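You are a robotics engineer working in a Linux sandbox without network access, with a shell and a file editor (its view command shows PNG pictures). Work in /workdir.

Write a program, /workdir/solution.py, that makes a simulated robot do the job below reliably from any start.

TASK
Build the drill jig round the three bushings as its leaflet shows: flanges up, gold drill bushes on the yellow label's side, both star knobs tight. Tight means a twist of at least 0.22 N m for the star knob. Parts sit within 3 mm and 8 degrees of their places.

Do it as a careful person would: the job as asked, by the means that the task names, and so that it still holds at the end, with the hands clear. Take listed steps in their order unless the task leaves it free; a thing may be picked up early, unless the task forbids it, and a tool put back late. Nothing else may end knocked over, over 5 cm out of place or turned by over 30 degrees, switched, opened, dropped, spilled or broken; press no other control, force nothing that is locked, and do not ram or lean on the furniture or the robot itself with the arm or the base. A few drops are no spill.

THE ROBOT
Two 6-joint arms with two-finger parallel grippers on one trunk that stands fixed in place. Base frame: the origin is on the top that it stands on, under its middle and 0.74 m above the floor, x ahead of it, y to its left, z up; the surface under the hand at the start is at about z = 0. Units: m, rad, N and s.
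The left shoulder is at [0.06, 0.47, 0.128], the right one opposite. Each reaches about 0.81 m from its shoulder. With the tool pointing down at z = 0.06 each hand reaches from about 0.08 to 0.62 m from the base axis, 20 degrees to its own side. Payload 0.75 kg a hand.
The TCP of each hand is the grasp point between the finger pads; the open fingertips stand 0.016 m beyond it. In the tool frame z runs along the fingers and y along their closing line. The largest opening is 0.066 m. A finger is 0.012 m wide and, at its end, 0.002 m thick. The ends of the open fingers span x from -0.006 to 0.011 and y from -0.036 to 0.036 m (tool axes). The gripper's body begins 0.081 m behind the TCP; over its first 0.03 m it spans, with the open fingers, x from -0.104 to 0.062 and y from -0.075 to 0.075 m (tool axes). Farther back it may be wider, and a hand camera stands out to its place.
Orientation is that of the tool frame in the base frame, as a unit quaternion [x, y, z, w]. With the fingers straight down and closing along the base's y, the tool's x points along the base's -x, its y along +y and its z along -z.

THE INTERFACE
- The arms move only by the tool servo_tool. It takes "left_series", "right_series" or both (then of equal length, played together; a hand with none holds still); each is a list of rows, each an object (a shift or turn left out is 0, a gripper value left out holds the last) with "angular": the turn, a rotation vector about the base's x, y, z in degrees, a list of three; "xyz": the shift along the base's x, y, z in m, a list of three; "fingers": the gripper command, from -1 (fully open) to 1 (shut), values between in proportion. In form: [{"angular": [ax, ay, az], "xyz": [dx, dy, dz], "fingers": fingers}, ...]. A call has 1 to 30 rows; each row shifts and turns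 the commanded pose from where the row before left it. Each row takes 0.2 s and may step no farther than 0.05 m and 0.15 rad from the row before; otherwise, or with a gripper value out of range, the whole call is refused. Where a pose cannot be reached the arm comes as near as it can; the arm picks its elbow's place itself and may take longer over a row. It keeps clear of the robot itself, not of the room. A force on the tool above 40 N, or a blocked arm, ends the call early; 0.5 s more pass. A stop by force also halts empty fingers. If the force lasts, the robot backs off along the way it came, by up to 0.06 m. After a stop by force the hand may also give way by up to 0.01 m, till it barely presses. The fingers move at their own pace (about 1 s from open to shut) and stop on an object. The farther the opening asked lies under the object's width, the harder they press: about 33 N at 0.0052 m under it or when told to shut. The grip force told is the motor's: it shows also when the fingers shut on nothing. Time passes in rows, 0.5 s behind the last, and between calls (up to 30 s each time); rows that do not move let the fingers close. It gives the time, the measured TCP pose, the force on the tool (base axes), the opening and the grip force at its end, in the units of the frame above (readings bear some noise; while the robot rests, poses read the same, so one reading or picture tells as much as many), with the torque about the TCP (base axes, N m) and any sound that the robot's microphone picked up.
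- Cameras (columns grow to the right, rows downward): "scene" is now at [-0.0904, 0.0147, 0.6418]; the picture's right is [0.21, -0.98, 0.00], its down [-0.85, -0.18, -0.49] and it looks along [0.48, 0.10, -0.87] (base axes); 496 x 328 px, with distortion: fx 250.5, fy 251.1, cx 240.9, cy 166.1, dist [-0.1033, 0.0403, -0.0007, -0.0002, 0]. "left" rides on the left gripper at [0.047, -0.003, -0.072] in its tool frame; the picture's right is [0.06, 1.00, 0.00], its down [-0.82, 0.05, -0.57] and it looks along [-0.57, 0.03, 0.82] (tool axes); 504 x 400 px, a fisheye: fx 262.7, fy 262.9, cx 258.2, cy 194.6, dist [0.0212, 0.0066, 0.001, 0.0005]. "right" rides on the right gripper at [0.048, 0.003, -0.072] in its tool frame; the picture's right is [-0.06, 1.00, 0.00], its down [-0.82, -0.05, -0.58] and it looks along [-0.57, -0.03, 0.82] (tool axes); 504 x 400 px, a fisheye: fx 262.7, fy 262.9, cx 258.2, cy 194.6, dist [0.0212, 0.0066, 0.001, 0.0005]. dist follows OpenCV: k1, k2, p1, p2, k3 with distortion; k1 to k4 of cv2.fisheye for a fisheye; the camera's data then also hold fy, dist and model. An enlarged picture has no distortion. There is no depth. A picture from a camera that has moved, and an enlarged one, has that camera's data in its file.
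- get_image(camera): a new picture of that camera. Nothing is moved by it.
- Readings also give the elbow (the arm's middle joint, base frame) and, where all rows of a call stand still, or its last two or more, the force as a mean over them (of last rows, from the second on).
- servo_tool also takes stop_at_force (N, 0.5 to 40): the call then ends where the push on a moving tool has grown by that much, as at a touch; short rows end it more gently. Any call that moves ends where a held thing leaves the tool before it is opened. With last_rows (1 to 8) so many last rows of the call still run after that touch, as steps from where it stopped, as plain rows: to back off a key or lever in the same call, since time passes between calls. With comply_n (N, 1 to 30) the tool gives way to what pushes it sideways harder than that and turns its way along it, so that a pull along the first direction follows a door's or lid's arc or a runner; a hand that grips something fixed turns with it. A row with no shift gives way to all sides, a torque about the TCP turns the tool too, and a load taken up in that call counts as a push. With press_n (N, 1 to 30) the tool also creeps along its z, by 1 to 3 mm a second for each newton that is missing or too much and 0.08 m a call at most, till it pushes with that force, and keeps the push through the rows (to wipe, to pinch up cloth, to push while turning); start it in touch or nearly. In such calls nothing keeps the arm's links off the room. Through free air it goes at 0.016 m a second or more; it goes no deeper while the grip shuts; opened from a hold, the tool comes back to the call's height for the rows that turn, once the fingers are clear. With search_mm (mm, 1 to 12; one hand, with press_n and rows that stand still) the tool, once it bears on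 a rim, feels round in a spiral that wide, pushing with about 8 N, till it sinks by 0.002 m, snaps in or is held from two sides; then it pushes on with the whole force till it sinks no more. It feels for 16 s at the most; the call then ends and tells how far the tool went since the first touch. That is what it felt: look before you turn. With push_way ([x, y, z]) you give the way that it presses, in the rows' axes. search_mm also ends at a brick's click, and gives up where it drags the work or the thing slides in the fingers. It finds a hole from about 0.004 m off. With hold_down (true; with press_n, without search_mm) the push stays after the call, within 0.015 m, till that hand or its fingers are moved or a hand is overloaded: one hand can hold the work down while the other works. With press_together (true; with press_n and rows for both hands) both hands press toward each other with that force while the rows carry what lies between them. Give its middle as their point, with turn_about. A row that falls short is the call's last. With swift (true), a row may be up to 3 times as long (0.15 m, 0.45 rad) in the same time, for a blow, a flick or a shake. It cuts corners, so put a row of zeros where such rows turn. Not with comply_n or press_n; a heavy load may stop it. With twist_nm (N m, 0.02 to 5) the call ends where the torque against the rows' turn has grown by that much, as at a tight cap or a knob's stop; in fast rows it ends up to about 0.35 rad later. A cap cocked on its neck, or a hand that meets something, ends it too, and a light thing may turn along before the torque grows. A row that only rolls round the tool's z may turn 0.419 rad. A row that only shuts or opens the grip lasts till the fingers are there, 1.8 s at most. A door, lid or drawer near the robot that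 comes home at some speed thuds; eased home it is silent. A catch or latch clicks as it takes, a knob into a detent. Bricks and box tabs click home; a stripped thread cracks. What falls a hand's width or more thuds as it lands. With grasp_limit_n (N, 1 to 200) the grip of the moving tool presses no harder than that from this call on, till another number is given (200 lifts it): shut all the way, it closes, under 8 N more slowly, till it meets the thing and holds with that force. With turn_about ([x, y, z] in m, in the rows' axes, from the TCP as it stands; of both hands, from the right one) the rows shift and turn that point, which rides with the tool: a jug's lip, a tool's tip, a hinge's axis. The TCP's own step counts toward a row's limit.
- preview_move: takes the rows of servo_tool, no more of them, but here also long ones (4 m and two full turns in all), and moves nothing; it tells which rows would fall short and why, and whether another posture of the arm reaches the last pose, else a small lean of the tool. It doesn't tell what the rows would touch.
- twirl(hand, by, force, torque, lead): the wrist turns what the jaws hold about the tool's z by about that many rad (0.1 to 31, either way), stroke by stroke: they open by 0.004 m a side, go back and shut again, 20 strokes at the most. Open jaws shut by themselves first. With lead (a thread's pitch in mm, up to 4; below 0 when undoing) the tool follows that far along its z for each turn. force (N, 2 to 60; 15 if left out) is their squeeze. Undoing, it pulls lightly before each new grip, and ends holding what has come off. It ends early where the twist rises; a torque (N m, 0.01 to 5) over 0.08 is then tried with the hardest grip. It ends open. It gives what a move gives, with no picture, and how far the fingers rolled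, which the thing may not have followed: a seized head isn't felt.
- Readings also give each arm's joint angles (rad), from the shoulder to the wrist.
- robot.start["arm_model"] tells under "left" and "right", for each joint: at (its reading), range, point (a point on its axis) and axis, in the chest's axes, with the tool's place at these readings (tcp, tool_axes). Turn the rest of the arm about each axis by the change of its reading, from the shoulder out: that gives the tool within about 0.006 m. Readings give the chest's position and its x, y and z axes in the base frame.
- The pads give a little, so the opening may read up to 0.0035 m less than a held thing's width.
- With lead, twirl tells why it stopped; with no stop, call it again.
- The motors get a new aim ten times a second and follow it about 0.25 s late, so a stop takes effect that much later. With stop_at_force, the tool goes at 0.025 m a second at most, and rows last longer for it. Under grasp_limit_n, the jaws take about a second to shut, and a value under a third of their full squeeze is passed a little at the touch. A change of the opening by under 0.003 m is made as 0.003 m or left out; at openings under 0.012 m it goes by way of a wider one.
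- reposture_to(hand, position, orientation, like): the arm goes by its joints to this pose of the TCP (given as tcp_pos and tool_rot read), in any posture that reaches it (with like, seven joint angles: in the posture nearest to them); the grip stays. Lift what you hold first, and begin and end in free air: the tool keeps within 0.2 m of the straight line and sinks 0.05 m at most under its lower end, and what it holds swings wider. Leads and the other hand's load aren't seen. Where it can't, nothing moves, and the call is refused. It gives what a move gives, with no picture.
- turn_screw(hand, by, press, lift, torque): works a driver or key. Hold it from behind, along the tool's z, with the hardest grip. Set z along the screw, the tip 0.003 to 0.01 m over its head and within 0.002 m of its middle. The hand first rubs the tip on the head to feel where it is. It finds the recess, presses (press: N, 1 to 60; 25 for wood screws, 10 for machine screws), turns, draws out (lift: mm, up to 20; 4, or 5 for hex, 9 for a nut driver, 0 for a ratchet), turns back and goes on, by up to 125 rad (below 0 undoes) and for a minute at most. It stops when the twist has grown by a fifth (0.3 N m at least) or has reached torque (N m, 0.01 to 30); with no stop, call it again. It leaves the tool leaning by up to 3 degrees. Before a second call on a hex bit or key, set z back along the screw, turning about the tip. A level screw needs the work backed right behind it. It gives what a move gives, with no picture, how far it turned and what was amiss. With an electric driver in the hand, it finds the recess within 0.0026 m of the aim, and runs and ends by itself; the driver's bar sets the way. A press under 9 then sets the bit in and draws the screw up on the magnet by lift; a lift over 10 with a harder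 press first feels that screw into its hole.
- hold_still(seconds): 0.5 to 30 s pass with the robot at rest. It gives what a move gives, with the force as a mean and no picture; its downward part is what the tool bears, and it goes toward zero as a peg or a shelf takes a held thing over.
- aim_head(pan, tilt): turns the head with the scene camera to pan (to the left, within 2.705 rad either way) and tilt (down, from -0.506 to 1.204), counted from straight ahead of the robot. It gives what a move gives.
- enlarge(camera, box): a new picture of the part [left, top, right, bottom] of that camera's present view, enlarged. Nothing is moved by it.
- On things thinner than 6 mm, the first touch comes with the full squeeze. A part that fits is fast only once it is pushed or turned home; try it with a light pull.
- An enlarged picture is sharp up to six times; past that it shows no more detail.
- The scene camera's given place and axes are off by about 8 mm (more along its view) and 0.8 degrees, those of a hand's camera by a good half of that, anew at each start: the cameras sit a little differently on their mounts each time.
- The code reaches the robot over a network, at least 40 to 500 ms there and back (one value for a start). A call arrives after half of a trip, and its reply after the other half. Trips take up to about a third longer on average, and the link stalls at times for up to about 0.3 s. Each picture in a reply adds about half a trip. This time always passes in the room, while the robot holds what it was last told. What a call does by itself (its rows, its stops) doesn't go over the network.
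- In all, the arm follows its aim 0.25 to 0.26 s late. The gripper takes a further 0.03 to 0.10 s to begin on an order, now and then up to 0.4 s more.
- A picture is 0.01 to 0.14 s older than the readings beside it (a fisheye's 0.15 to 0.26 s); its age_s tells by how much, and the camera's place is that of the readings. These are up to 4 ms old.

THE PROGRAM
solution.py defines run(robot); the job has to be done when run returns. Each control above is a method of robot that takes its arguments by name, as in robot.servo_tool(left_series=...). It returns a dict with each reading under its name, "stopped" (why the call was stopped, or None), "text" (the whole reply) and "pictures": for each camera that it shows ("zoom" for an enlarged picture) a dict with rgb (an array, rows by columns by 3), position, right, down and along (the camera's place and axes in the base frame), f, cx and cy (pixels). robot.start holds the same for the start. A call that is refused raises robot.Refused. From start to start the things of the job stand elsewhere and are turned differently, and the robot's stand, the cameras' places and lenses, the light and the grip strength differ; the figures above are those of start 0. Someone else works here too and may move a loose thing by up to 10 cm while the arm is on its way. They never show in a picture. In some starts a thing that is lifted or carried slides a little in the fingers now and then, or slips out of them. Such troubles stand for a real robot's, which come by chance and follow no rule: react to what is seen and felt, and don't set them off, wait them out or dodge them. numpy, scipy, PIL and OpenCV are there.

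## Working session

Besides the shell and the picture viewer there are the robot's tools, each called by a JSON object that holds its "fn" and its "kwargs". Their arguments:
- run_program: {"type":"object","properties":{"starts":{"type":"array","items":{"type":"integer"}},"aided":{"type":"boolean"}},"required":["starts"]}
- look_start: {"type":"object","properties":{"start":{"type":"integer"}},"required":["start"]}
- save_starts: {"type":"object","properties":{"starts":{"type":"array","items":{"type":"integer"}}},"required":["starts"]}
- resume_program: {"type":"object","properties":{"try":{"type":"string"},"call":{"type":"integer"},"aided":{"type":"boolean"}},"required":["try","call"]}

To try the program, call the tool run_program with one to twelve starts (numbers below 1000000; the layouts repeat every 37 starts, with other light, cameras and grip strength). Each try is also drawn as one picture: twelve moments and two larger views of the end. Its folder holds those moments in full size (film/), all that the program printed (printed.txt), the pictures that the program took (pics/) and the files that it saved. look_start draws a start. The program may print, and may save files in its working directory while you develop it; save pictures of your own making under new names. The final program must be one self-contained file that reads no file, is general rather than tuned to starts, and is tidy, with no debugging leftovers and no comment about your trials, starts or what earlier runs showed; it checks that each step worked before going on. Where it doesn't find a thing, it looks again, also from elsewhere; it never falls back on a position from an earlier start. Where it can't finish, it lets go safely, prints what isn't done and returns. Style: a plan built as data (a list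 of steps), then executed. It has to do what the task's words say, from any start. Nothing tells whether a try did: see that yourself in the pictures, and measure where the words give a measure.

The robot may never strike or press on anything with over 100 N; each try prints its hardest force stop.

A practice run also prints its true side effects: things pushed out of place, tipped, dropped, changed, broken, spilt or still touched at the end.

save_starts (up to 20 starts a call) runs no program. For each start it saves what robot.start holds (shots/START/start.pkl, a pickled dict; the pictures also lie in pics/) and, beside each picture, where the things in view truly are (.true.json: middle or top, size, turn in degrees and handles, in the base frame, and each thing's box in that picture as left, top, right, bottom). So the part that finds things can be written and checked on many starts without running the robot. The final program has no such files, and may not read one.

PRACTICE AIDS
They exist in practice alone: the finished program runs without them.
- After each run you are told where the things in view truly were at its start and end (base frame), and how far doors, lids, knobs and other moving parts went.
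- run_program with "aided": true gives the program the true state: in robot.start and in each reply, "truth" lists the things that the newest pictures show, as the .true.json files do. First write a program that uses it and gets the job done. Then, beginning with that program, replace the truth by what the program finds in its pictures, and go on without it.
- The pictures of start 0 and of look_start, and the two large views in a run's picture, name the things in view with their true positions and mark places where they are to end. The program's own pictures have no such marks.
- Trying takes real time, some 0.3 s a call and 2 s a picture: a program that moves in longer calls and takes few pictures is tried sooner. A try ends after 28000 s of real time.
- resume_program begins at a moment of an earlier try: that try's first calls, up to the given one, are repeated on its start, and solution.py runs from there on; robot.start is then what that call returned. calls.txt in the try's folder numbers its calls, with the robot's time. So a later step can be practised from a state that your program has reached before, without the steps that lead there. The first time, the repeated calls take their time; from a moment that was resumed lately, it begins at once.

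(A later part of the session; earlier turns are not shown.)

```bash
cd /workdir/dev; cat src/60_job.py
```

```text
# ---------------------------------------------------------------- the plan

@dataclass(frozen=True)
class Step:
    """A skill of Job, applied to parts of one kind and their seats: x, y, z (mm) and yaw (degrees) on the base."""
    skill: str
    kind: Kind
    seats: tuple


KNOB_SEATS = tuple((x, 0, 81, 0) for x in STUDS)
PLAN = [
    Step("fit", SPIGOT, tuple((x, 0, 10, 0) for x in NESTS)),
    Step("fit", BUSHING, tuple((x, 0, 34, 0) for x in NESTS)),
    Step("fit", PILLAR, tuple((x, 0, 24, 0) for x in STUDS)),
    Step("fit", PLATE, ((0, 0, 60, 0),)),
    Step("fit", WASHER, tuple((x, 0, 72, -90) for x in STUDS)),
    Step("fit", KNOB, KNOB_SEATS),
    Step("tighten", KNOB, KNOB_SEATS),
    Step("fit", GOLD, tuple((x, -ROW, 61, 0) for x in NESTS)),
    Step("fit", BLACK, tuple((x, ROW, 61, 0) for x in NESTS)),
]
LEAD = 1.25 * MM / (2 * np.pi)   # how far a knob sinks for each rad
STROKE = 4 * np.pi / 3           # four lobes
TIGHT = 0.4                      # N m as read, which includes the wrist's friction
PATIENCE = 14                    # attempts that one step may take


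def seat_pose(seat):
    return standing(*np.array(seat[:3]) * MM, np.radians(seat[3]))


def level(T, z=0.0):
    return standing(*T[:2, 3], z, yaw_of(T))


def turned(T, angles, heights=(0,)):
    return [nudged(T, (0, 0, z * MM, 0, 0, np.radians(angle))) for z in heights for angle in angles]


# ---------------------------------------------------------------- the bench

class Bench:
    """What is known of the things on the bench, and the ways of getting about and looking at them."""

    def __init__(self, robot):
        self.robot = robot
        self.arms = [Arm(robot, side) for side in ("left", "right")]
        self.scene_correction = pose()
        self.base = None
        self.fixtures, self.loose, self.refuted = [], [], []
        self.fitted = {}    # (kind, seat): pose on the base

    def things(self):
        fitted = [Thing(kind, self.base.T @ T) for (kind, _), T in self.fitted.items()]
        return [self.base] + self.fixtures + self.loose + fitted

    def jig(self):
        return Group([(BASE.shape, pose())] + [(kind.shape, T) for (kind, _), T in self.fitted.items()])

    def wanted(self):
        return {step.kind: sum((step.kind, seat) not in self.fitted for seat in step.seats) for step in PLAN}

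    def travel(self, arm, T):
        """Lifts the hand, crosses the bench clear of everything tall, and ends over T or at it."""
        load = (arm.hold, arm.held.kind) if arm.held else ()
        path = arm.rise(CRUISE - lowest(arm.tool(), *load))
        end = arm.solve(cruising(T, *load))
        if end is None:
            raise Trouble("a pose lies out of reach")
        room = Room(self.fixtures, self.arms)
        hulls = HAND + [member[0] for member in arm.fingers().members]
        if arm.held:
            hulls.append(Hull(moved(arm.hold, arm.held.kind.shape.bounds) / MM))
        routes = [[end]]
        for x, y, z in ((0.28, 0.2, 0.18), (0.22, 0.12, 0.25), (0.3, 0.35, 0.25)):
            via = arm.solve(pose((x, np.sign(arm.shoulder[1]) * y, z), pointing(0)))
            routes.append([np.r_[via[:5], (path[-1][5] + end[5]) / 2], end])
        ways = []
        for stops in routes:
            way = [q for a, b in zip([path[-1]] + stops, stops) for q in arm.swing(a, b)]
            ways.append((min(room.gap(arm.tool(q), hulls, 0.25) for q in way[::2]), way))
            if ways[-1][0] > 0.02:
                break
        arm.follow(path + max(ways, key=lambda way: way[0])[1])

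    def park(self, *arms):
        for arm in arms:
            T = pose((0.33, arm.shoulder[1], 0.26), pointing(0))
            if norm(difference(arm.tool(), T)[:3]) > 0.03:
                self.travel(arm, T)

    def visit(self, arm, T):
        """Parks the other arm and brings this one to T."""
        self.park(*(other for other in self.arms if other is not arm))
        self.travel(arm, T)
        if norm(difference(arm.tool(), T)[:3]) > 0.008:
            arm.move(T)

    def viewpoints(self, arm, targets, distances):
        """Poses, high over the bench, from which the hand's camera looks at one of the targets."""
        room, poses = Room(self.things(), self.arms), []
        for yaw, lean, target, distance in itertools.product(np.radians(ROUND[::2]), (-0.35, 0, 0.25), targets, distances):
            R = pointing(yaw, lean)
            tool = pose(target - R @ moved(arm.mount, UP * distance), R)
            if lowest(tool) > CRUISE and arm.strain(tool) < 0.5 and room.hand_gap(tool) >= 0.03:
                poses.append(tool)
        return poses

    def look_at(self, target, distances, away=None):
        """Brings a hand's camera to look down at a point, from the side that faces away. Gives the arm, or None."""
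        options = [(arm, tool) for arm in self.arms for tool in self.viewpoints(arm, [target], distances)]
        if not options:
            return None

        def cost(option):
            arm, tool = option
            view = (tool @ arm.mount)[:3, 2]
            return view[2] + 0.3 * norm(tool[:3, 3] - arm.tool()[:3, 3]) + (0 if away is None else unit(view[:2]) @ away[:2])

        arm, tool = min(options, key=cost)
        self.visit(arm, tool)
        return arm

    def overview(self):
        """The scene camera's picture of the bench, and a sharper one stitched from enlargements."""
        self.park(*self.arms)
        wide = Picture(self.robot.get_image(camera="scene")["pictures"]["scene"])
        wide.T = self.scene_correction @ wide.told
        bench = grid(np.linspace(-0.09, 0.66, 6), np.linspace(-0.62, 0.62, 6), [0])
        return wide, sharpened(self.robot, "scene", wide, bench, (4, 2))

    def find_base(self):
        """Finds the base and its label with the scene camera, turning the head if need be."""
        for pan, tilt in ((0, 1.1), (0.15, 1.0), (-0.15, 1.2)):
            self.robot.aim_head(pan=pan, tilt=tilt)
            wide, sharp = self.overview()
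            masks = colours(sharp)
            fit = find_large(sharp, BASE, masks["green"], (0, 0, 0.015), (0,))
            T = label_side(sharp, masks["gold"], fit.T)
            if fit.support > 0.45 and T is not None:
                return wide, sharp, refine(sharp, BASE.shape, T, slack((5, 5, 6), (1, 1, 1)))
        raise Trouble("the base was not found")

    def find_fixtures(self, wide, sharp):
        fits = {LEAFLET: find_large(wide, LEAFLET, colours(wide)["blue"], (0.027, -0.103, 0.044), (np.pi / 2, -np.pi / 2)),
                RACK: find_large(sharp, RACK, colours(sharp)["wood"], (0, 0, 0.015), (0, np.pi / 2))}
        found = [Thing(kind, level(fit.T)) for kind, fit in fits.items() if fit.support > 0.5]
        self.fixtures = found + [old for old in self.fixtures if all(old.kind is not new.kind for new in found)]

    def guesses_in(self, picture, known, centre, reach):
        """Guesses at the loose parts in a picture, other than the known ones."""
        wanted, plates = self.wanted(), []
        picture.blockers += robot_solids(self.arms) + [(t.kind.shape, t.T) for t in self.fixtures if t.kind is LEAFLET]
        if wanted[PLATE] and all(thing.kind is not PLATE for thing in known):
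            fit = find_large(picture, PLATE, colours(picture)["blue"], (0, 0, 0.01), (0,))
            flat = fit.T[2, 3] < 0.008 and lean_of(fit.T) < 0.06
            plates = [Thing(PLATE, level(fit.T) if flat else fit.T, fit.support)] * bool(fit.support > 0.55)
        return plates + find_small(picture, [kind for kind in SMALL if wanted[kind]], known + plates, centre, reach)

    def find_loose(self, sharp):
        """Finds the loose parts in the scene's picture, and looks with the hands for those that it leaves in doubt."""
        self.loose, wanted = [], self.wanted()
        guesses = [guess for guess in self.guesses_in(sharp, self.things(), np.zeros(2), np.inf)
                   if not any(guess.kind is old.kind and norm(guess.middle - old.middle) < 0.008
                              and abs(lean_of(guess.T) - lean_of(old.T)) < 0.5 for old in self.refuted)]
        targets = list(grid((0.08, 0.28, 0.48), (-0.45, -0.15, 0.15, 0.45), [0.012]))
        while True:
            self.loose = likeliest(guesses, wanted)
            doubtful = [thing for thing in self.loose if thing.score < 0.52]
            if not targets or len(self.loose) - len(doubtful) == sum(wanted.values()):
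                return
            hints = np.array([thing.middle for thing in doubtful + self.refuted[-1:]] or [self.base.T[:3, 3]])
            target = targets.pop(int(np.argmin([norm(hints - target).min() for target in targets])))
            arm = self.look_at(target, (0.25, 0.3, 0.35))
            if arm:
                known = [thing for thing in self.things() if thing not in doubtful]
                guesses += self.guesses_in(arm.look(), known, target, np.array([0.2, 0.2]))

    def calibrate_arms(self):
        """Calibrates the hands' cameras on the fingers, and the arms on widely differing views of the base."""
        sightings, rough = [], self.base.T
        for arm in self.arms:
            poses = self.viewpoints(arm, moved(rough, [(-0.05, 0, 0.02), (0.05, 0, 0.02)]), (0.25, 0.3))
            mounted, count = False, 0
            for tool in varied(arm, poses, 5, 3):
                self.visit(arm, tool)
                picture = arm.look()
                mounted = mounted or fit_mount(arm, picture)
                guesses = turned(self.base.T, np.linspace(-5, 5, 7), (-12, 0, 12))
                fit = locate(picture, BASE.shape, guesses, 0.045, slack((10, 10, 10), (2, 2, 2)))
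                if mounted and fit.support > 0.5:
                    sightings.append(sighting(arm, fit))
                    self.base.T, count = calibrate(self.arms, sightings, rough), count + 1
                if count == 5:
                    break
            if count < 3:
                raise Trouble(f"the {arm.side} hand's camera did not find the base")

    def get_ready(self):
        """Finds the base, calibrates both arms and all cameras on it, and then finds the parts."""
        for arm in self.arms:
            arm.spread(OPENING)
        wide, sharp, seen = self.find_base()
        self.base = Thing(BASE, level(seen.T))
        self.find_fixtures(wide, sharp)
        self.calibrate_arms()
        self.scene_correction = scene_correction(sharp, seen, self.base.T) @ self.scene_correction
        wide.T = sharp.T = self.scene_correction @ wide.told
        self.find_fixtures(wide, sharp)
        self.find_loose(sharp)

    def survey(self):
        """Finds everything afresh."""
        wide, sharp = self.overview()
        doubt = slack((4, 4, 3), (0.5, 0.5, 2))
        here = locate(sharp, self.jig(), [self.base.T], 0.008, doubt)
        anywhere = locate(sharp, self.jig(), turned(self.base.T, range(-45, 46, 3)), 0.12, doubt)
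        if anywhere.support > here.support + 0.15:
            self.base.T = level(anywhere.T)
        self.find_fixtures(wide, sharp)
        self.find_loose(sharp)

    def sight_jig(self, arm, reach, closely=False):
        """Where the hand's camera sees the jig."""
        picture = arm.look()
        if arm.held:
            picture.blockers.append((arm.held.kind.shape, arm.tool() @ arm.hold))
        guesses = turned(self.base.T, np.linspace(-1.8, 1.8, 5) if reach > 0.01 else [0])
        fit = locate(picture, self.jig(), guesses, reach, slack((3, 3, 2), (0.4, 0.4, 1)))
        if fit.support < 0.35:
            raise Trouble("the jig is not where it was")
        if closely:
            sharp = sharpened(self.robot, arm.side, picture, picture.on_level(picture.outline(self.jig(), fit.T)[1], 0), (1, 3))
            fit = locate(sharp, self.jig(), turned(fit.T, (-0.5, 0, 0.5)), 0.002, slack((2, 2, 2), (0.4, 0.4, 1)))
        self.base.T = level(fit.T)
        return fit.T

    def sight_held(self, arm):
        """Measures how the held thing sits in the fingers, and tells whether it was seen there."""
        kind, T = arm.held.kind, arm.tool() @ arm.hold
        shape = kind.shape
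        picture = arm.look(None if kind is PLATE else moved(T, shape.middle + 1.3 * (shape.bounds - shape.middle)))
        tool, pinch = arm.tool(), pose(np.array(kind.pinch) * MM)

        def best(tilts, depths, reach, doubt):
            guesses = [tool @ pinch @ pose(UP * z * MM, (0, np.radians(tilt), 0)) @ inverse(pinch) @ arm.hold
                       for tilt in tilts for z in depths]
            return locate(picture, shape, guesses, reach, slack((2, 0.5, 2), (1, doubt, 2), tool))

        fit = best([0], (-3, 0, 3), 0.005, 2)
        if fit.support < 0.48:
            slid = best(range(-30, 31, 6), (-6, -2, 2, 6), 0.009, 4)
            fit = slid if slid.support > fit.support + 0.04 else fit
        if fit.support > 0.3:
            arm.hold = inverse(tool) @ fit.T
        return fit.support > 0.3

    def sight_seat(self, arm, kind, seat):
        """The pose, on the base, of the part that the hand's camera sees at a seat, and how well it fits."""
        known = self.fitted.pop((kind, seat), None)
        try:
            shape, place = kind.shape, seat_pose(seat)
            picture = arm.look()
            both = Group([(self.jig(), pose())] + [(shape, place if known is None else known)] * (kind is not KNOB))
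            picture.blockers += [(shape, self.base.T @ shifted(place, UP * z * MM)) for z in (0, 9) if kind is KNOB]
            jig = locate(picture, both, [self.base.T], 0.01, slack((3, 3, 2), (0.4, 0.4, 1))).T
            if kind is not PLATE:
                picture = arm.look(Thing(kind, jig @ place).surroundings)
            picture.blockers.append((self.jig(), jig))
        finally:
            if known is not None:
                self.fitted[kind, seat] = known
        guesses = turned(jig @ place, range(0, 60, 10), (0, 4, 8)) if kind is KNOB else [jig @ place]
        fit = locate(picture, shape, guesses, 0.004, slack((1, 1, 2 if kind is KNOB else 1), (0.3, 0.3, 3)))
        return jig, Thing(kind, inverse(jig) @ fit.T, fit.support)


# ---------------------------------------------------------------- the job

@dataclass
class Target:
    """The place, on the jig as last seen, to which an arm brings the part that it holds."""
    arm: Arm
    jig: np.ndarray
    place: np.ndarray

    @property
    def entry(self):
        return self.arm.held.kind.entry * MM

    def tool(self, height, offset=(0, 0)):
        """The tool's pose with the part so high over its place."""
        return self.jig @ shifted(self.place, (*offset, height)) @ inverse(self.arm.hold)

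    def error(self, point=(0, 0, 0)):
        """How far a point of the part is from its place, in the jig's axes."""
        return moved(inverse(self.jig) @ self.arm.tool() @ self.arm.hold, point) - moved(self.place, point)

    def ends(self):
        """That error at both ends of the part's underside."""
        return np.array([self.error((x, 0, 0)) for x in 0.85 * self.arm.held.kind.shape.bounds[[0, -1], 0]])

    def hover(self):
        """Comes down in steps till the part is centred just over its entry. Gives how far it trails in height."""
        for height in np.array([12, 7, 3, 9, 5, 2.5, 9, 5, 2.5]) * MM:
            self.arm.move(self.tool(self.entry + height), 0.01)
            if height < 4 * MM and norm(self.ends()[:, :2]).max() < 1.4 * MM:
                break
        return np.clip(0.8 * (self.error()[2] - self.entry - height), -0.002, 0.003)

    def lower(self, height, offset=(0, 0)):
        self.arm.move(self.tool(height, offset), 0.004, free=False)

    def wiggle(self, height, width):
        """Circles the part about its place and swings it, with only the joints that leave its height alone."""
        times = np.linspace(0, 1, 28)
        radii = width * np.minimum(0.3 + times, 1) * np.minimum(8 * (1 - times), 1)
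        swings = np.c_[2 * np.sin(22 * times), np.zeros((28, 3)), 5 * np.cos(22 * times), 6 * np.sin(13 * times)]
        self.arm.follow(list(self.arm.postures([self.tool(height)]) + swings * radii[:, None]), free=False)


class Job(Bench):
    """The skills that carry out the plan."""

    def __init__(self, robot):
        super().__init__(robot)
        self.tight = set()

    def open_seats(self, step):
        done = self.fitted if step.skill == "fit" else self.tight
        return [seat for seat in step.seats if (step.kind, seat) not in done]

    def pick(self, move):
        """Looks at the thing from close by, pinches it and lifts it a little."""
        arm, thing, kind = move.arm, move.thing, move.thing.kind
        width, waist = thing.waist
        arm.spread(max(move.opening, 0.05))
        self.visit(arm, move.grip @ pose(-UP * (0.06 if kind is not PLATE else 0.09)))
        picture = arm.look(None if kind is PLATE else thing.surroundings)
        turns = [0] if kind.alike is ROUND and abs(thing.T[2, 2]) > 0.9 else [-10, -5, 0, 5, 10]
        fit = locate(picture, kind.shape, turned(thing.T, turns, (-4, 2)), 0.018, slack((4, 4, 2), (0.4, 0.4, 4)))
        if fit.support < 0.4:
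            self.refuted.append(thing)
            raise Trouble(f"the {kind.name} is not where it was")
        turn = about_z(difference(fit.T, thing.T)[5] * (len(turns) > 1))
        thing.T = pose(fit.T[:3, 3], turn @ thing.T[:3, :3])
        grip = gripping(thing, turn @ move.grip[:3, :3])
        if abs(arm.width - move.opening) > 0.004:
            arm.spread(move.opening)
        arm.move(grip @ pose(-UP * 0.025))
        arm.move(grip, 0.01)
        for _ in range(2):
            error = norm(difference(arm.tool(), grip)[:3])
            if error > 7 * MM:
                raise Trouble(f"the fingers met something at the {kind.name}")
            if error > 1.8 * MM:
                arm.move(grip)
        thing.T = facing(thing, arm.tool())
        hold = inverse(arm.tool()) @ thing.T
        arm.spread(0)
        if abs(arm.width - (width - 1) * MM) > 4.5 * MM:
            raise Trouble(f"the fingers missed the {kind.name}")
        arm.held, arm.hold = thing, shifted(hold, [0, -moved(hold, waist)[1], 0])
        self.loose.remove(thing)
        arm.doubt += 3 * (kind is PLATE)
        arm.move(shifted(arm.tool(), UP * 0.025), 0.012)

    def let_go(self, arm, lift=0.03):
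        arm.spread(min(arm.width + 0.012, OPENING))
        arm.held, arm.doubt = None, arm.doubt + 1
        arm.move(shifted(arm.tool(), UP * 0.02), 0.008)
        arm.follow(arm.rise(lift - 0.02))

    def set_down(self, arm, T):
        """Puts the held thing down on the bench, in the pose T."""
        thing = arm.held
        self.travel(arm, T @ inverse(arm.hold))
        planned = arm.hold
        self.sight_held(arm)
        tool = T @ inverse(arm.hold)
        if arm.strain(tool) == np.inf or min(moved(tool, hull.corners)[:, 2].min() for hull in HAND) < 0.005:
            tool = shifted(T @ inverse(planned), T[:3, 3] - (T @ inverse(planned) @ arm.hold)[:3, 3])
        arm.move(shifted(tool, UP * 0.02))
        arm.move(shifted(tool, UP * 0.007), 0.008)
        for depth in (2, 6, 10):
            arm.move(shifted(tool, -UP * depth * MM), 0.003, free=False)
            if arm.tool()[2, 3] - tool[2, 3] > (2.5 - depth) * MM:
                break
        thing.T = shifted(T, (arm.tool() @ arm.hold - T)[:3, 3] * [1, 1, 0])
        self.loose.append(thing)
        self.let_go(arm)

    def insert(self, arm, place):
        """Brings the held part into its place on the base, and tells whether it went in."""
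        kind, target = arm.held.kind, Target(arm, self.base.T, place)
        side = np.sign(target.jig[:3, 1] @ (arm.shoulder - target.jig[:3, 3]))
        self.travel(arm, target.tool(target.entry + 0.02, (0, 0.07 * side * (kind is PLATE))))
        target.jig = self.sight_jig(arm, 0.025, kind is PLATE)
        if not self.sight_held(arm):
            raise Trouble(f"the {kind.name} was not seen in the fingers")
        arm.move(target.tool(target.entry + 0.02))
        if kind is PLATE:
            return self.thread_plate(arm, target)
        target.jig = self.sight_jig(arm, 0.005)
        return self.start_knob(arm, target) if kind is KNOB else self.push_home(arm, target)

    def push_home(self, arm, target):
        """Lowers a part into its hole or onto its pin, feeling for that if the part does not find it by itself."""
        target.hover()
        target.lower(target.entry - 0.008)
        if target.error()[2] > target.entry - 0.004:
            arm.press(10, search_mm=5)
        if target.error()[2] > target.entry - 0.004:
            return False
        if target.error()[2] > 0.002:
            slot = target.place[:2, 0] * MM
            target.lower(-0.003, slot if arm.held.kind is WASHER else np.clip(target.error()[:2], -0.003, 0.003) / 2)
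        if target.error()[2] > 0.003:
            arm.press(12)
        return target.error()[2] < 0.004

    def start_knob(self, arm, target):
        """Sets a knob on its stud and gives it a first stroke."""
        target.place = target.place @ standing(0, 0, 0, round((arm.roll + STROKE / 2) / (np.pi / 3)) * np.pi / 3)
        arm.follow(arm.swing(arm.q, arm.solve(target.tool(target.entry + 0.02))))
        target.hover()
        target.lower(target.entry - 0.005)
        return arm.twist(STROKE, twist_nm=0.15)

    def thread_plate(self, arm, target):
        """Eases the plate onto both studs. It swivels between the pads and jams if it tilts, so its ends are watched."""
        def ends():
            self.sight_held(arm)
            return target.ends()[:, 2]

        lag, hold = target.hover(), arm.hold
        target.lower(target.entry - 0.005 - lag)
        heights, widths = ends(), [0.004, 0.006, 0.008, 0.006]
        while heights.max() > target.entry - 0.003:
            if not widths or norm(difference(arm.hold, hold)[3:]) > 0.13:
                return False
            target.wiggle(target.entry - 0.005 - lag, widths.pop(0))
            heights = ends()
        for _ in range(5):
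            if heights.max() < 0.003 or np.ptp(heights) > 0.007:
                break
            target.lower(max(heights.mean() - 0.006, -0.002) - lag, np.clip(target.error()[:2], -0.002, 0.002))
            heights = ends()
        return True

    def check_seat(self, arm, kind, seat):
        """Looks whether a part sits in its seat, and takes note of it."""
        jig, seen = self.sight_seat(arm, kind, seat)
        error = difference(seen.T, seat_pose(seat))
        if seen.score < 0.4:
            return False
        self.loose = [thing for thing in self.loose if thing.kind is not kind or not clash(thing, Thing(kind, jig @ seen.T))]
        if norm(error[:2]) < 2.5 * MM and (kind is KNOB or error[2] < 3 * MM) and (kind is not WASHER or abs(error[5]) < 0.1):
            self.fitted[kind, seat] = seen.T if kind is KNOB else seat_pose(seat)
        else:
            self.loose.append(Thing(kind, jig @ seen.T))
        return True

    def fit(self, step):
        """Makes the next move that the step's parts need: into a seat, or out of the way."""
        kind, centre = step.kind, self.base.T[:3, 3]
        goals = {seat: self.base.T @ seat_pose(seat) for seat in self.open_seats(step)}
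        parts = sorted((thing for thing in self.loose if thing.kind is kind), key=lambda t: (not t.upright, -t.score))
        if not parts:
            raise Trouble(f"no {kind.name} was found")
        riders = [t for t in self.loose if kind is PLATE and t.kind is not PLATE and t.middle[2] > parts[0].middle[2]
                  and level_under(t.middle, parts) > 0]
        move = self.next_move(riders, [], centre) if riders else self.next_move(parts, list(goals.values()), centre)
        self.pick(move)
        seat = next((seat for seat, goal in goals.items() if goal is move.goal), None)
        if seat is None:
            return self.set_down(move.arm, move.end)
        for _ in range(1 if kind is PLATE else 3):
            if self.insert(move.arm, seat_pose(seat) @ inverse(move.goal) @ move.end):
                self.let_go(move.arm, 0.055)
                if not self.check_seat(move.arm, kind, seat):
                    raise Trouble(f"the {kind.name} was not seen in its seat")
                return
        raise Trouble(f"the {kind.name} did not go home")

    def next_move(self, parts, goals, centre):
        for part in parts:
            move = route(self.arms, self.things(), part, goals, centre)
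            if move:
                return move
        for part in parts:
            move = clearing(self.arms, self.things(), self.loose, part, goals, centre)
            if move:
                return move
        raise Trouble(f"no {parts[0].kind.name} can be reached")

    def tighten(self, step):
        """Turns a knob down its stud, stroke by stroke, till it is tight."""
        seat = self.open_seats(step)[0]
        knob, centre = Thing(KNOB, self.base.T @ self.fitted[KNOB, seat]), self.base.T[:3, 3]
        options = [(arm, gripping(knob, pointing(yaw))) for arm in self.arms for yaw in np.radians(ROUND)]
        arm, tool = min(options, key=lambda o: o[0].strain(o[1]) + 10 * o[1][:2, 0] @ (centre[:2] - knob.T[:2, 3]))
        arm.spread(0.056)
        self.visit(arm, shifted(tool, UP * 0.055))
        jig, seen = self.sight_seat(arm, KNOB, seat)
        if seen.score < 0.4:
            del self.fitted[KNOB, seat]
            raise Trouble("the star knob is not on its stud")
        knob.T = level(jig @ seen.T, (jig @ seen.T)[2, 3])
        to_go = (seen.T[2, 3] - seat[2] * MM) / LEAD
        for _ in range(18):
            grips = [gripping(knob, pointing(yaw_of(knob.T) + turn)) for turn in np.radians(KNOB.holds)]
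            grip = min(grips, key=lambda T: abs(arm.sign * arm.solve(T)[5] + STROKE / 2))
            arm.wind_back(grip)
            arm.spread(0)
            if abs(arm.width - KNOB.width * MM) > 4 * MM:
                raise Trouble("the fingers missed the star knob")
            before = arm.roll
            free = arm.twist(STROKE, 0.4 if to_go > STROKE + 8 else 0.148, twist_nm=0.15)
            tight = not free and self.pull_tight(arm)
            angle = arm.roll - before
            knob.T, to_go = knob.T @ standing(0, 0, -LEAD * angle * (to_go > 0), -angle), to_go - angle
            if tight:
                break
            arm.spread(0.049)
        self.let_go(arm, 0.055)
        self.visit(arm, shifted(tool, UP * 0.05))
        _, seen = self.sight_seat(arm, KNOB, seat)
        self.fitted[KNOB, seat] = seen.T
        if not tight or seen.T[2, 3] - seat[2] * MM > 4 * MM:
            raise Trouble("the star knob did not come tight on its washer")
        self.tight.add((KNOB, seat))

    def pull_tight(self, arm):
        """Turns on in small steps, and tells whether the twist has reached its mark."""
        step = 0.03
        for _ in range(14):
            if arm.roll > 2.85 or not arm.twist(step):
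                return False
            if arm.torque() > TIGHT:
                return True
            step = np.clip(0.7 * (TIGHT - arm.torque()), 0.03, 0.1)
        return False

    def empty_hands(self):
        """Puts back what the hands still hold, opens them and lifts them."""
        for arm in self.arms:
            if arm.held:
                arm.play([{"fingers": 1}])
                if arm.width > 0.005:
                    self.set_down(arm, arm.held.T)
                arm.held = None
            if lowest(arm.tool()) < CRUISE - 0.01:
                arm.spread(min(arm.width + 0.012, OPENING))
                arm.follow(arm.rise(CRUISE - lowest(arm.tool())))
            arm.spread(OPENING)

    def recover(self, step):
        """Gets back to a known state: hands empty, everything found afresh, the step's open seats looked at."""
        self.empty_hands()
        self.survey()
        if step.skill == "fit" and len([t for t in self.loose if t.kind is step.kind and not level_under(t.middle, [self.base])]) < len(self.open_seats(step)):
            for seat in self.open_seats(step):
                arm = self.look_at(moved(self.base.T, seat_pose(seat)[:3, 3] + UP * 0.01), (0.16, 0.2, 0.24))
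                if arm:
                    self.check_seat(arm, step.kind, seat)

    def next_step(self):
        return next((step for step in PLAN if self.open_seats(step)), None)

    def carry_out(self):
        """Works through the plan, starting afresh after each trouble, till it is done or a step has had its attempts."""
        attempts, trouble = dict.fromkeys(PLAN, 0), None
        while self.next_step():
            step = self.next_step()
            attempts[step] += 1
            if attempts[step] > PATIENCE:
                return
            try:
                if trouble:
                    self.recover(step)
                    trouble = None
                if self.open_seats(step):
                    getattr(self, step.skill)(step)
            except (Trouble, self.robot.Refused) as error:
                trouble = error
                print(f"Trying again: {trouble}.")


def run(robot):
    job = Job(robot)
    job.get_ready()
    job.carry_out()
    job.empty_hands()
    job.park(*job.arms)
    for step in PLAN:
        if job.open_seats(step):
            print(f"Not done: {step.skill} {step.kind.name} ({len(job.open_seats(step))} of {len(step.seats)}).")
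```

```bash
cd /workdir/dev; cat src/10_geometry.py src/25_parts.py src/40_arm.py
```

```text
"""Builds the drill jig round the three bushings, step by step as its leaflet shows."""
import itertools
from dataclasses import dataclass, field
from functools import cached_property, lru_cache

import cv2
import numpy as np
from scipy.optimize import least_squares
from scipy.spatial import ConvexHull, cKDTree
from scipy.spatial.transform import Rotation

MM = 0.001
UP = np.array([0.0, 0.0, 1.0])


# ---------------------------------------------------------------- rigid motions (4 x 4 matrices)

def pose(place=(0, 0, 0), turn=(0, 0, 0)):
    """A rigid motion from a place and a rotation vector or matrix."""
    T = np.eye(4)
    turn = np.asarray(turn, float)
    T[:3, :3] = turn if turn.ndim == 2 else cv2.Rodrigues(turn)[0]
    T[:3, 3] = place
    return T


def standing(x, y, z=0.0, yaw=0.0):
    return pose((x, y, z), (0, 0, yaw))


def inverse(T):
    return pose(-T[:3, :3].T @ T[:3, 3], T[:3, :3].T)


def moved(T, points):
    return np.asarray(points) @ T[:3, :3].T + T[:3, 3]


def shifted(T, shift):
    return pose(T[:3, 3] + shift, T[:3, :3])


def nudged(T, change):
    """The pose after a shift and a turn about its own origin, both in base axes."""
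    return pose(T[:3, 3] + change[:3], pose(turn=change[3:])[:3, :3] @ T[:3, :3])


def rotvec(matrix):
    return Rotation.from_matrix(matrix[:3, :3]).as_rotvec()


def difference(A, B):
    """Shift and turn, in base axes, that take pose B to pose A."""
    return np.r_[A[:3, 3] - B[:3, 3], rotvec(A[:3, :3] @ B[:3, :3].T)]


def yaw_of(T):
    return np.arctan2(T[1, 0], T[0, 0])


def lean_of(T):
    return np.arccos(np.clip(T[2, 2], -1, 1))


def wrapped(angle, period=2 * np.pi):
    return (angle + period / 2) % period - period / 2


def unit(v):
    return v / np.maximum(np.linalg.norm(v, axis=-1, keepdims=True), 1e-12)


def norm(v):
    return np.linalg.norm(v, axis=-1)


def slopes(function, x, step=1e-6):
    """The Jacobian of a function at x."""
    at = function(x)
    return np.stack([(function(x + step * e) - at) / step for e in np.eye(len(x))], 1)


# ---------------------------------------------------------------- the things on the bench (mm)

ROUND = tuple(range(0, 360, 15))


@dataclass(frozen=True, eq=False)
class Kind:
    """A kind of thing. Its frame has z up from its foot."""
    name: str
    shape: Shape
    colour: str
    painted: tuple = (0, 99)   # heights between which it has that colour
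    width: float = 0           # between the fingers that hold it
    grip: float = 0            # height at which they hold it
    upturned: tuple = ()       # that width and height when it stands on its head
    pinch: tuple = (3.5, 0, 12)  # where in the tool's frame that point then lies
    holds: tuple = ROUND       # yaws of the hand to the thing, in degrees, at which they can
    alike: tuple = ROUND       # yaws at which it looks the same
    pitches: tuple = (0,)      # leans, in degrees, at which it can rest
    entry: float = 0           # how far over its seat it begins to engage


@dataclass(eq=False)
class Thing:
    kind: Kind
    T: np.ndarray
    score: float = 0.0

    @property
    def middle(self):
        return moved(self.T, self.kind.shape.middle)

    @property
    def upright(self):
        return lean_of(self.T) < 0.3

    @property
    def waist(self):
        """Its width (mm) between the fingers, and the point of its own frame at which they hold it."""
        width, height = lean_of(self.T) > 2.7 and self.kind.upturned or (self.kind.width, self.kind.grip)
        return width, UP * height * MM

    @property
    def surroundings(self):
        return self.middle + (self.kind.shape.high[0] + 0.012) * grid((-1, 1), (-1, 1), (-0.5, 0.5))


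def box(xs, ys, zs):
    return grid(xs, ys, zs).tolist()


def leaflet_shape():
    """A folded card whose front rises from the y axis and leans towards +x."""
    def spot(across, up):
        return up * np.sin(0.55), across, up * np.cos(0.55)
    corners = [spot(y, up) for y in (-212, 212) for up in (0, 300)] + [(310, -212, 0), (310, 212, 0)]
    lines = [(spot(y, 0), spot(y, 300)) for y in (-212, 212)] + [(spot(-212, up), spot(212, up)) for up in (0, 300)]
    return Hull(corners, lines)


STUDS, NESTS, ROW = (-115, 115), (-62, 0, 62), 18
LABEL = [(-30.2, -39.1), (30.2, -39.1), (30.2, -25.5), (-30.2, -25.5)]
SOLE = Slab((280, 80, 24), 6, 0.45, [(x, 0, 6.15) for x in NESTS], 0.6, LABEL)
STUD = Lathe([(0, 0), (3.9, 0), (3.9, 65.2), (3.1, 66), (0, 66)])
DRILL_BUSH = Lathe([(2, 0), (3.6, 0), (4.35, 0.75), (4.35, 11), (7.5, 11), (7.5, 20), (6.5, 21), (3.4, 21), (2, 19.6)])

BASE = Kind("base", Group([(SOLE, pose())] + [(STUD, standing(x * MM, 0, SOLE.height)) for x in STUDS]), "green")
RACK = Kind("rack", Slab((150, 140, 22), 6, 1, [(x, y, 5.3) for x in (-50, 0, 50) for y in (-47.5, 0, 47.5)], 1), "wood")
LEAFLET = Kind("leaflet", leaflet_shape(), "blue")
PLATE = Kind("plate", Slab((270, 56, 12), 3, 0.5, [(x, 0, 4.3) for x in STUDS]
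                           + [(x, y, 4.55) for x in NESTS for y in (-ROW, ROW)], 0.8),
             "blue", width=56, grip=7.5, holds=(0, 180), alike=(0, 180), entry=30)
SPIGOT = Kind("spigot", Lathe([(0, 0), (4.9, 0), (6.1, 1.2), (6.1, 14), (11.5, 14), (12, 14.5), (12, 23.4), (11.45, 23.95),
                               (7.75, 23.95), (7.75, 41.95), (5.7, 44), (0, 44)]),
              "black", (15, 23), width=15.5, grip=33, upturned=(12.2, 7), pitches=(0, 90, 180), entry=14)
BUSHING = Kind("bushing", Lathe([(7.9, 0), (14.05, 0), (14.05, 20.45), (22, 20.45), (22, 25.2), (21.2, 26), (9.45, 26),
                                 (7.9, 24.45)]), "grey", width=44, grip=21, upturned=(28.1, 9),
               pitches=(0, 69, 180), entry=20)
PILLAR = Kind("pillar", Lathe([(4.25, 0), (11, 0), (11, 35.45), (10.45, 36), (5.55, 36), (4.25, 34.7)]),
              "grey", width=22, grip=25, pitches=(0, 90), entry=66)
WASHER = Kind("washer", Washer([(0, 0), (17, 0), (17, 8), (16, 9), (0, 9)]), "grey", width=34, grip=7,
              holds=tuple(a + b for a in (0, 180) for b in (-45, -22, 0, 22, 45)), alike=(0,), entry=18)
KNOB = Kind("star knob", Knob(Lathe([(0, 0), (8.8, 0), (8.8, 16), (0, 16)]), 19.8, 2.05, 1.8, 26), "red", (16, 26),
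            width=37, grip=21, upturned=(17.6, 6), pinch=(0, 0, 7), holds=ROUND[::4], alike=ROUND[::4],
            pitches=(0, 64, 180), entry=9)
GOLD, BLACK = (Kind(colour + " drill bush", DRILL_BUSH, colour, width=15, grip=17.5, upturned=(15, 14),
                    pitches=(0, 90, 180), entry=11) for colour in ("gold", "black"))
SMALL = (SPIGOT, BUSHING, PILLAR, WASHER, KNOB, GOLD, BLACK)


def post(radius, height, lean=0):
    return Hull([(x + lean * z, y, z) for x, y, _ in arc(radius, 0, radius / 2)[0] for z in (0, height)])


POLE = Group([(post(60, 40), pose()), (post(28, 450, -0.25), pose())])
ARM_FOOT = Group([(post(112, 22), pose()), (post(75, 170), pose())])


# ---------------------------------------------------------------- the gripper (mm, in the tool's frame)

OPENING = 66 * MM
HAND = [Hull(box((-35, 35), (-78, 78), (-125, -75))),
        Hull(box((-104, 0), (-35, 35), [-81]) + box((-125, 0), (-35, 35), (-160, -111))),
        Hull(box((0, 60), (-20, 20), [-62]) + box((0, 75), (-20, 20), (-120, -85))), Hull(box((-42, 42), (-42, 42), (-240, -120)))]


@lru_cache(maxsize=None)
def fingers(narrow, wide):
    """The room that the fingers sweep between two openings."""
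    hulls = []
    for s in (-1, 1):
        def section(xs, inner, outer, z):
            return box(xs, (s * (narrow / 2 + inner), s * (wide / 2 + outer)), [z])
        tip, waist = section((-0.5, 9.5), 0, 0.53, 16.9), section((-17.6, 19.06), 4.73, 20.6, -30)
        shin = np.add(0.32 * np.array(tip[3]), 0.68 * np.array(waist[3]))
        hulls.append(Hull(tip + waist, [(tip[0], tip[2]), (tip[0], waist[0]), (tip[3], shin)]))
        hulls.append(Hull(waist + section((-27, 29), 6, 27, -45) + section((-27, 29), 7.5, 27, -75)))
    return Group([(hull, pose()) for hull in hulls])


# ---------------------------------------------------------------- the arms

class Trouble(Exception):
    """A step did not work; the state is safe, and the step may be tried afresh."""


def about_y(angle):
    c, s = np.cos(angle), np.sin(angle)
    return np.array([[c, 0, s], [0, 1, 0], [-s, 0, c]])


def about_z(angle):
    c, s = np.cos(angle), np.sin(angle)
    return np.array([[c, -s, 0], [s, c, 0], [0, 0, 1]])


def pointing(yaw, lean=0.0):
    """Tool axes: fingers down, camera looking towards yaw; lean swings the fingertips that way."""
    return about_z(yaw) @ about_y(np.pi - lean)


class Arm:
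    """One arm: its kinematics, its calibration, and motion that allows for the joints' friction."""
    JOINTS = [0, 1, 3, 4, 5, 6]
    # The spread of the calibrated errors: six joint offsets and the sag of three joints.
    ERROR_SPREAD = np.array([0.02, 0.02, 0.02, 0.04, 0.04, 0.04, 0.01, 0.01, 0.01])

    def __init__(self, robot, side):
        self.robot, self.side = robot, side
        start = robot.start
        model = start["arm_model"][side]
        points, at = np.array(model["point"]), np.array(model["at"])[self.JOINTS]
        self.limits = np.array(model["range"])[self.JOINTS]
        self.sign = np.sign(model["axis"][0][2])
        self.shoulder = points[1] + np.round(start["chest position"], 3)
        self.upper = (about_z(self.sign * at[0]) @ about_y(at[1])).T @ (points[3] - points[1])
        self.fore, self.hand = norm(points[5] - points[3]), norm(model["tcp"] - points[5])
        self.lens = Picture(start["pictures"][side])
        self.errors = np.zeros(len(self.ERROR_SPREAD))
        self.aim, self.way, self.bias, self.doubt = None, np.zeros(6), np.zeros(6), 3.0
        self.held, self.hold = None, None
        self.shunned = []   # tool poses that have led to trouble
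        self.take(start)
        self.mount = inverse(self.chain(self.q)) @ self.lens.told

    def links(self, q):
        """The elbow's place and the tool's pose for joint angles q."""
        R = about_z(self.sign * q[0]) @ about_y(q[1])
        elbow = self.shoulder + R @ self.upper
        R = R @ about_y(q[2])
        wrist = elbow + self.fore * R[:, 2]
        R = R @ about_z(self.sign * q[3]) @ about_y(q[4]) @ about_z(self.sign * q[5])
        return elbow, pose(wrist + self.hand * R[:, 2], R)

    def chain(self, q):
        return self.links(q)[1]

    def unchain(self, T):
        """The joint angles (elbow up, wrist bent down) that give the pose T, or None."""
        x, y, z = T[:3, 3] - self.hand * T[:3, 2] - self.shoulder
        span, upper = norm([x, y, z]), norm(self.upper)
        if not abs(upper - self.fore) < span < upper + self.fore:
            return None
        slope = np.arctan2(np.hypot(x, y), z)
        first = slope - np.arccos((span ** 2 + upper ** 2 - self.fore ** 2) / (2 * span * upper))
        second = slope + np.arccos((span ** 2 + self.fore ** 2 - upper ** 2) / (2 * span * self.fore))
        bearing, lift = np.arctan2(y, x), first - np.arctan2(self.upper[0], self.upper[2])
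        W = (about_z(bearing) @ about_y(second)).T @ T[:3, :3]
        return np.array([self.sign * bearing, lift, second - lift, self.sign * np.arctan2(W[1, 2], W[0, 2]),
                         np.arccos(np.clip(W[2, 2], -1, 1)), self.sign * np.arctan2(W[2, 1], -W[2, 0])])

    def bends(self, q, errors):
        """How far the true joint angles lie from the read ones."""
        levers = np.sin([q[1] + 0.2, q[1] + q[2], q[1] + q[2] + q[4]])
        loads = np.array([[0.7, 0.4, 0.1], [0, 0.8, 0.2], [0, 0, 1]]) @ levers * errors[6:9]
        return errors[:6] + [0, loads[0], loads[1], 0, loads[2], 0]

    def tool(self, q=None, errors=None):
        """The tool's true pose."""
        q, errors = self.q if q is None else q, self.errors if errors is None else errors
        return self.chain(q + self.bends(q, errors))

    def solve(self, T):
        """The joint readings at which the tool truly has the pose T; None where the elbow would be nearly straight."""
        true = self.unchain(T)
        if true is None or true[2] < 0.28:
            return None
        return true - self.bends(true - self.bends(true, self.errors), self.errors)

    def take(self, reply):
        """Takes in a reply's readings; the tool's and elbow's places refine the rounded angles."""
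        self.reply = reply
        told = np.array(reply[self.side + "_joint angles"])[self.JOINTS]
        T = pose(reply[self.side + "_tcp_pos"], Rotation.from_quat(reply[self.side + "_tool_rot"]).as_matrix())

        def misfit(q):
            elbow, tool = self.links(q)
            return np.r_[difference(tool, T) / ([1e-4] * 3 + [8e-4] * 3),
                         (elbow - reply[self.side + "_elbow"]) / 3e-4, (q - told) / 8e-4]

        self.q = told - np.linalg.lstsq(slopes(misfit, told), misfit(told), rcond=None)[0]
        self.width = reply[self.side + "_width"]

    def aim_for(self, q, way):
        """The command that brings the joints to q, moving each its way, against weight and friction."""
        reach = norm((self.chain(q)[:3, 3] - self.shoulder)[:2])
        droop = np.array([0, 0.062 * reach - 0.0015, 0.002, 0, 0.005, 0])
        friction = np.array([0.0027, 0.011 + 0.021 * reach, 0.004, 0.0023, 0.0015, 0.0032])
        return q - droop + friction * way - self.bias

    def anchor(self):
        """Makes the commanded pose known, by commanding the one at which the arm rests."""
        self.aim, self.way = self.aim_for(self.q, 0), np.zeros(6)
        T = self.chain(self.aim)
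        try:
            self.take(self.robot.reposture_to(hand=self.side, position=T[:3, 3].tolist(),
                                              orientation=Rotation.from_matrix(T[:3, :3]).as_quat().tolist(),
                                              like=np.insert(self.aim, 2, 0).tolist()))
        except self.robot.Refused:
            pass

    def rows(self, path):
        """Rows for servo_tool that lead the joints along the path, after taking up their slack."""
        if self.aim is None:
            self.anchor()
        aims, previous = [], self.q
        for q in path:
            way = np.where(np.abs(q - previous) > 3e-4, np.sign(q - previous), self.way)
            if not aims and len(path) > 1 and (way != self.way).any():
                aims.append(self.aim_for(previous, 0.8 * way))
            aims.append(self.aim_for(q, way))
            self.way, previous = way, q
        rows = []
        for aim in aims:
            change = difference(self.chain(aim), self.chain(self.aim))
            only_rolls = np.abs(aim - self.aim)[:5].max() < 1e-9
            if only_rolls:
                change[3:] = self.chain(aim)[:3, 2] * self.sign * (aim - self.aim)[5]
            pieces = int(max(norm(change[:3]) / 0.049, norm(change[3:]) / (0.4 if only_rolls else 0.148))) + 1
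            rows += [{"xyz": list(change[:3] / pieces), "angular": list(np.degrees(change[3:]) / pieces)}] * pieces
            self.aim = aim
        return rows

    def play(self, rows, **options):
        """Sends one call's rows and tells whether they ran to their end."""
        self.take(self.robot.servo_tool(**{self.side + "_series": rows}, **options))
        if self.reply["stopped"]:
            self.aim = None
        return not self.reply["stopped"]

    def send(self, rows):
        for first in range(0, len(rows), 30):
            if not self.play(rows[first:first + 30]):
                raise Trouble(f"the {self.side} arm was {self.reply['stopped']}")

    def follow(self, path, free=True):
        """Moves along a path of joint angles. In free air, the arm learns from where it comes to rest."""
        self.doubt += 0.1 + 2 * norm(path[-1] - self.q)
        self.send(self.rows(path))
        if not free:
            return
        error = difference(self.tool(), self.tool(path[-1]))
        if norm(error[:3]) > 0.03 or norm(error[3:]) > 0.1:
            self.aim = None
            raise Trouble(f"the {self.side} arm did not arrive")
        self.doubt /= 1 + self.doubt
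        self.bias += self.doubt * np.clip(self.q - path[-1], -0.03, 0.03)

    def press(self, force, **options):
        """Presses straight down with the force."""
        self.aim = None
        self.play([{}] * 4, press_n=force, push_way=[0, 0, -1], **options)

    @property
    def roll(self):
        """How far the hand is turned on its wrist, clockwise as seen from behind."""
        return self.sign * self.q[5]

    def twist(self, angle, step=0.148, **options):
        """Turns the hand clockwise on its wrist, and tells whether it went all the way."""
        if self.aim is None:
            self.anchor()
        count = int(abs(angle) / step) + 1
        row = {"angular": list(np.degrees(self.chain(self.aim)[:3, 2] * angle / count))}
        self.aim[5], self.way[5] = self.aim[5] + self.sign * angle, np.sign(self.sign * angle)
        return self.play([row] * count, **options)

    def torque(self):
        """The clockwise twist that the hand exerts when it points down."""
        return self.reply[self.side + "_ft_torque"][2]

    def postures(self, poses):
        path = [self.solve(T) for T in poses]
        if any(q is None for q in path):
            raise Trouble("a pose lies out of reach")
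        return path

    def straight(self, T, step=0.03, start=None):
        """Joint angles along the straight way to T, easing to a stop."""
        start = self.tool() if start is None else start
        change = difference(T, start)
        count = int(max(norm(change[:3]) / step, norm(change[3:]) / 0.12)) + 1
        parts = np.linspace(0, 1, count + 1)[1:]
        if norm(change[:3]) / count > 0.006 or norm(change[3:]) / count > 0.04:
            parts = np.r_[parts[:-1], 1 - 0.4 / count, 1 - 0.1 / count, 1]
        return self.postures(nudged(start, part * change) for part in parts)

    def swing(self, start, end):
        """Joint angles along a smooth arc between two postures that does not dip under its lower end."""
        first, last = self.tool(start), self.tool(end)
        count = int(max(norm(last[:3, 3] - first[:3, 3]) / 0.03, np.abs(end - start).max() / 0.1)) + 3
        path = []
        for part in (1 - np.cos(np.linspace(0, np.pi, count + 1)[1:])) / 2:
            q = start + part * (end - start)
            T = self.tool(q)
            raised = self.solve(shifted(T, UP * max(min(first[2, 3], last[2, 3]) - T[2, 3], 0)))
            path.append(q if raised is None else raised)
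        return path

    def rise(self, height):
        """Joint angles along the way straight up. Near the end of its reach, the hand leans to get there."""
        T = shifted(self.tool(), UP * height)
        axis = np.cross(unit((T[:3, 3] - self.shoulder) * [1, 1, 0]), UP)
        for lean in np.arange(0, 0.6, 0.04) if height > 0.004 else ():
            end = nudged(T, np.r_[0, 0, 0, lean * axis])
            q = self.solve(end)
            if q is not None and q[2] > 0.45:
                return self.straight(end)
        return [self.q]

    def wind_back(self, T):
        """Rolls the open hand round just over the pose T, and lowers it there."""
        over = shifted(T, UP * max(self.tool()[2, 3] - T[2, 3], 0.006))
        end = self.solve(over)
        self.follow([np.r_[end[:5], self.q[5]], end] + self.straight(T, 0.012, over))

    def move(self, T, step=0.03, free=True):
        self.follow(self.straight(T, step), free)

    def strain(self, T):
        """How ill the pose T suits the arm; infinite where it is out of reach."""
        q = self.solve(T)
        if q is None:
            return np.inf
        margins = np.minimum(q - self.limits[:, 0], self.limits[:, 1] - q) - [0.1, 0.1, 0.2, 0.2, 0.08, 0.15]
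        if margins.min() < 0 or q[2] < 0.5 or q[4] < 0.25 or abs(self.links(q)[0][1]) > 0.57:
            return np.inf
        shunned = sum(norm(difference(T, other) / ([0.015] * 3 + [0.4] * 3)) < 1 for other in self.shunned)
        return 6 * max(0.75 - q[2], 0) + 6 * max(0.45 - q[4], 0) + 2 * max(0.2 - margins.min(), 0) + 1.5 * shunned

    def spread(self, width):
        """Sets the fingers' opening; 0 shuts them with their full squeeze."""
        self.send([{"fingers": float(np.clip(1 - 2 * width / OPENING, -1, 1))}])

    def fingers(self):
        width = round(self.width / MM, 1)
        return fingers(width, width)

    def look(self, points=None):
        """A picture from the hand's camera, enlarged round the points if there are any."""
        if points is None:
            reply = self.robot.get_image(camera=self.side)
        else:
            self.lens.T = self.tool() @ self.mount
            pixels = self.lens.pixels(points)
            middle = np.clip((pixels.min(0) + pixels.max(0)) / 2, 45, self.lens.size - 45)
            half = np.clip(np.ptp(pixels, axis=0).max() / 2, 42, 170)
            corners = np.clip([middle - half, middle + half], 0, self.lens.size)
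            reply = self.robot.enlarge(camera=self.side, box=[int(v) for v in corners.ravel()])
        picture = Picture(reply["pictures"][self.side if points is None else "zoom"])
        picture.T, picture.blockers = self.tool() @ self.mount, [(self.fingers(), self.tool())]
        return picture
```

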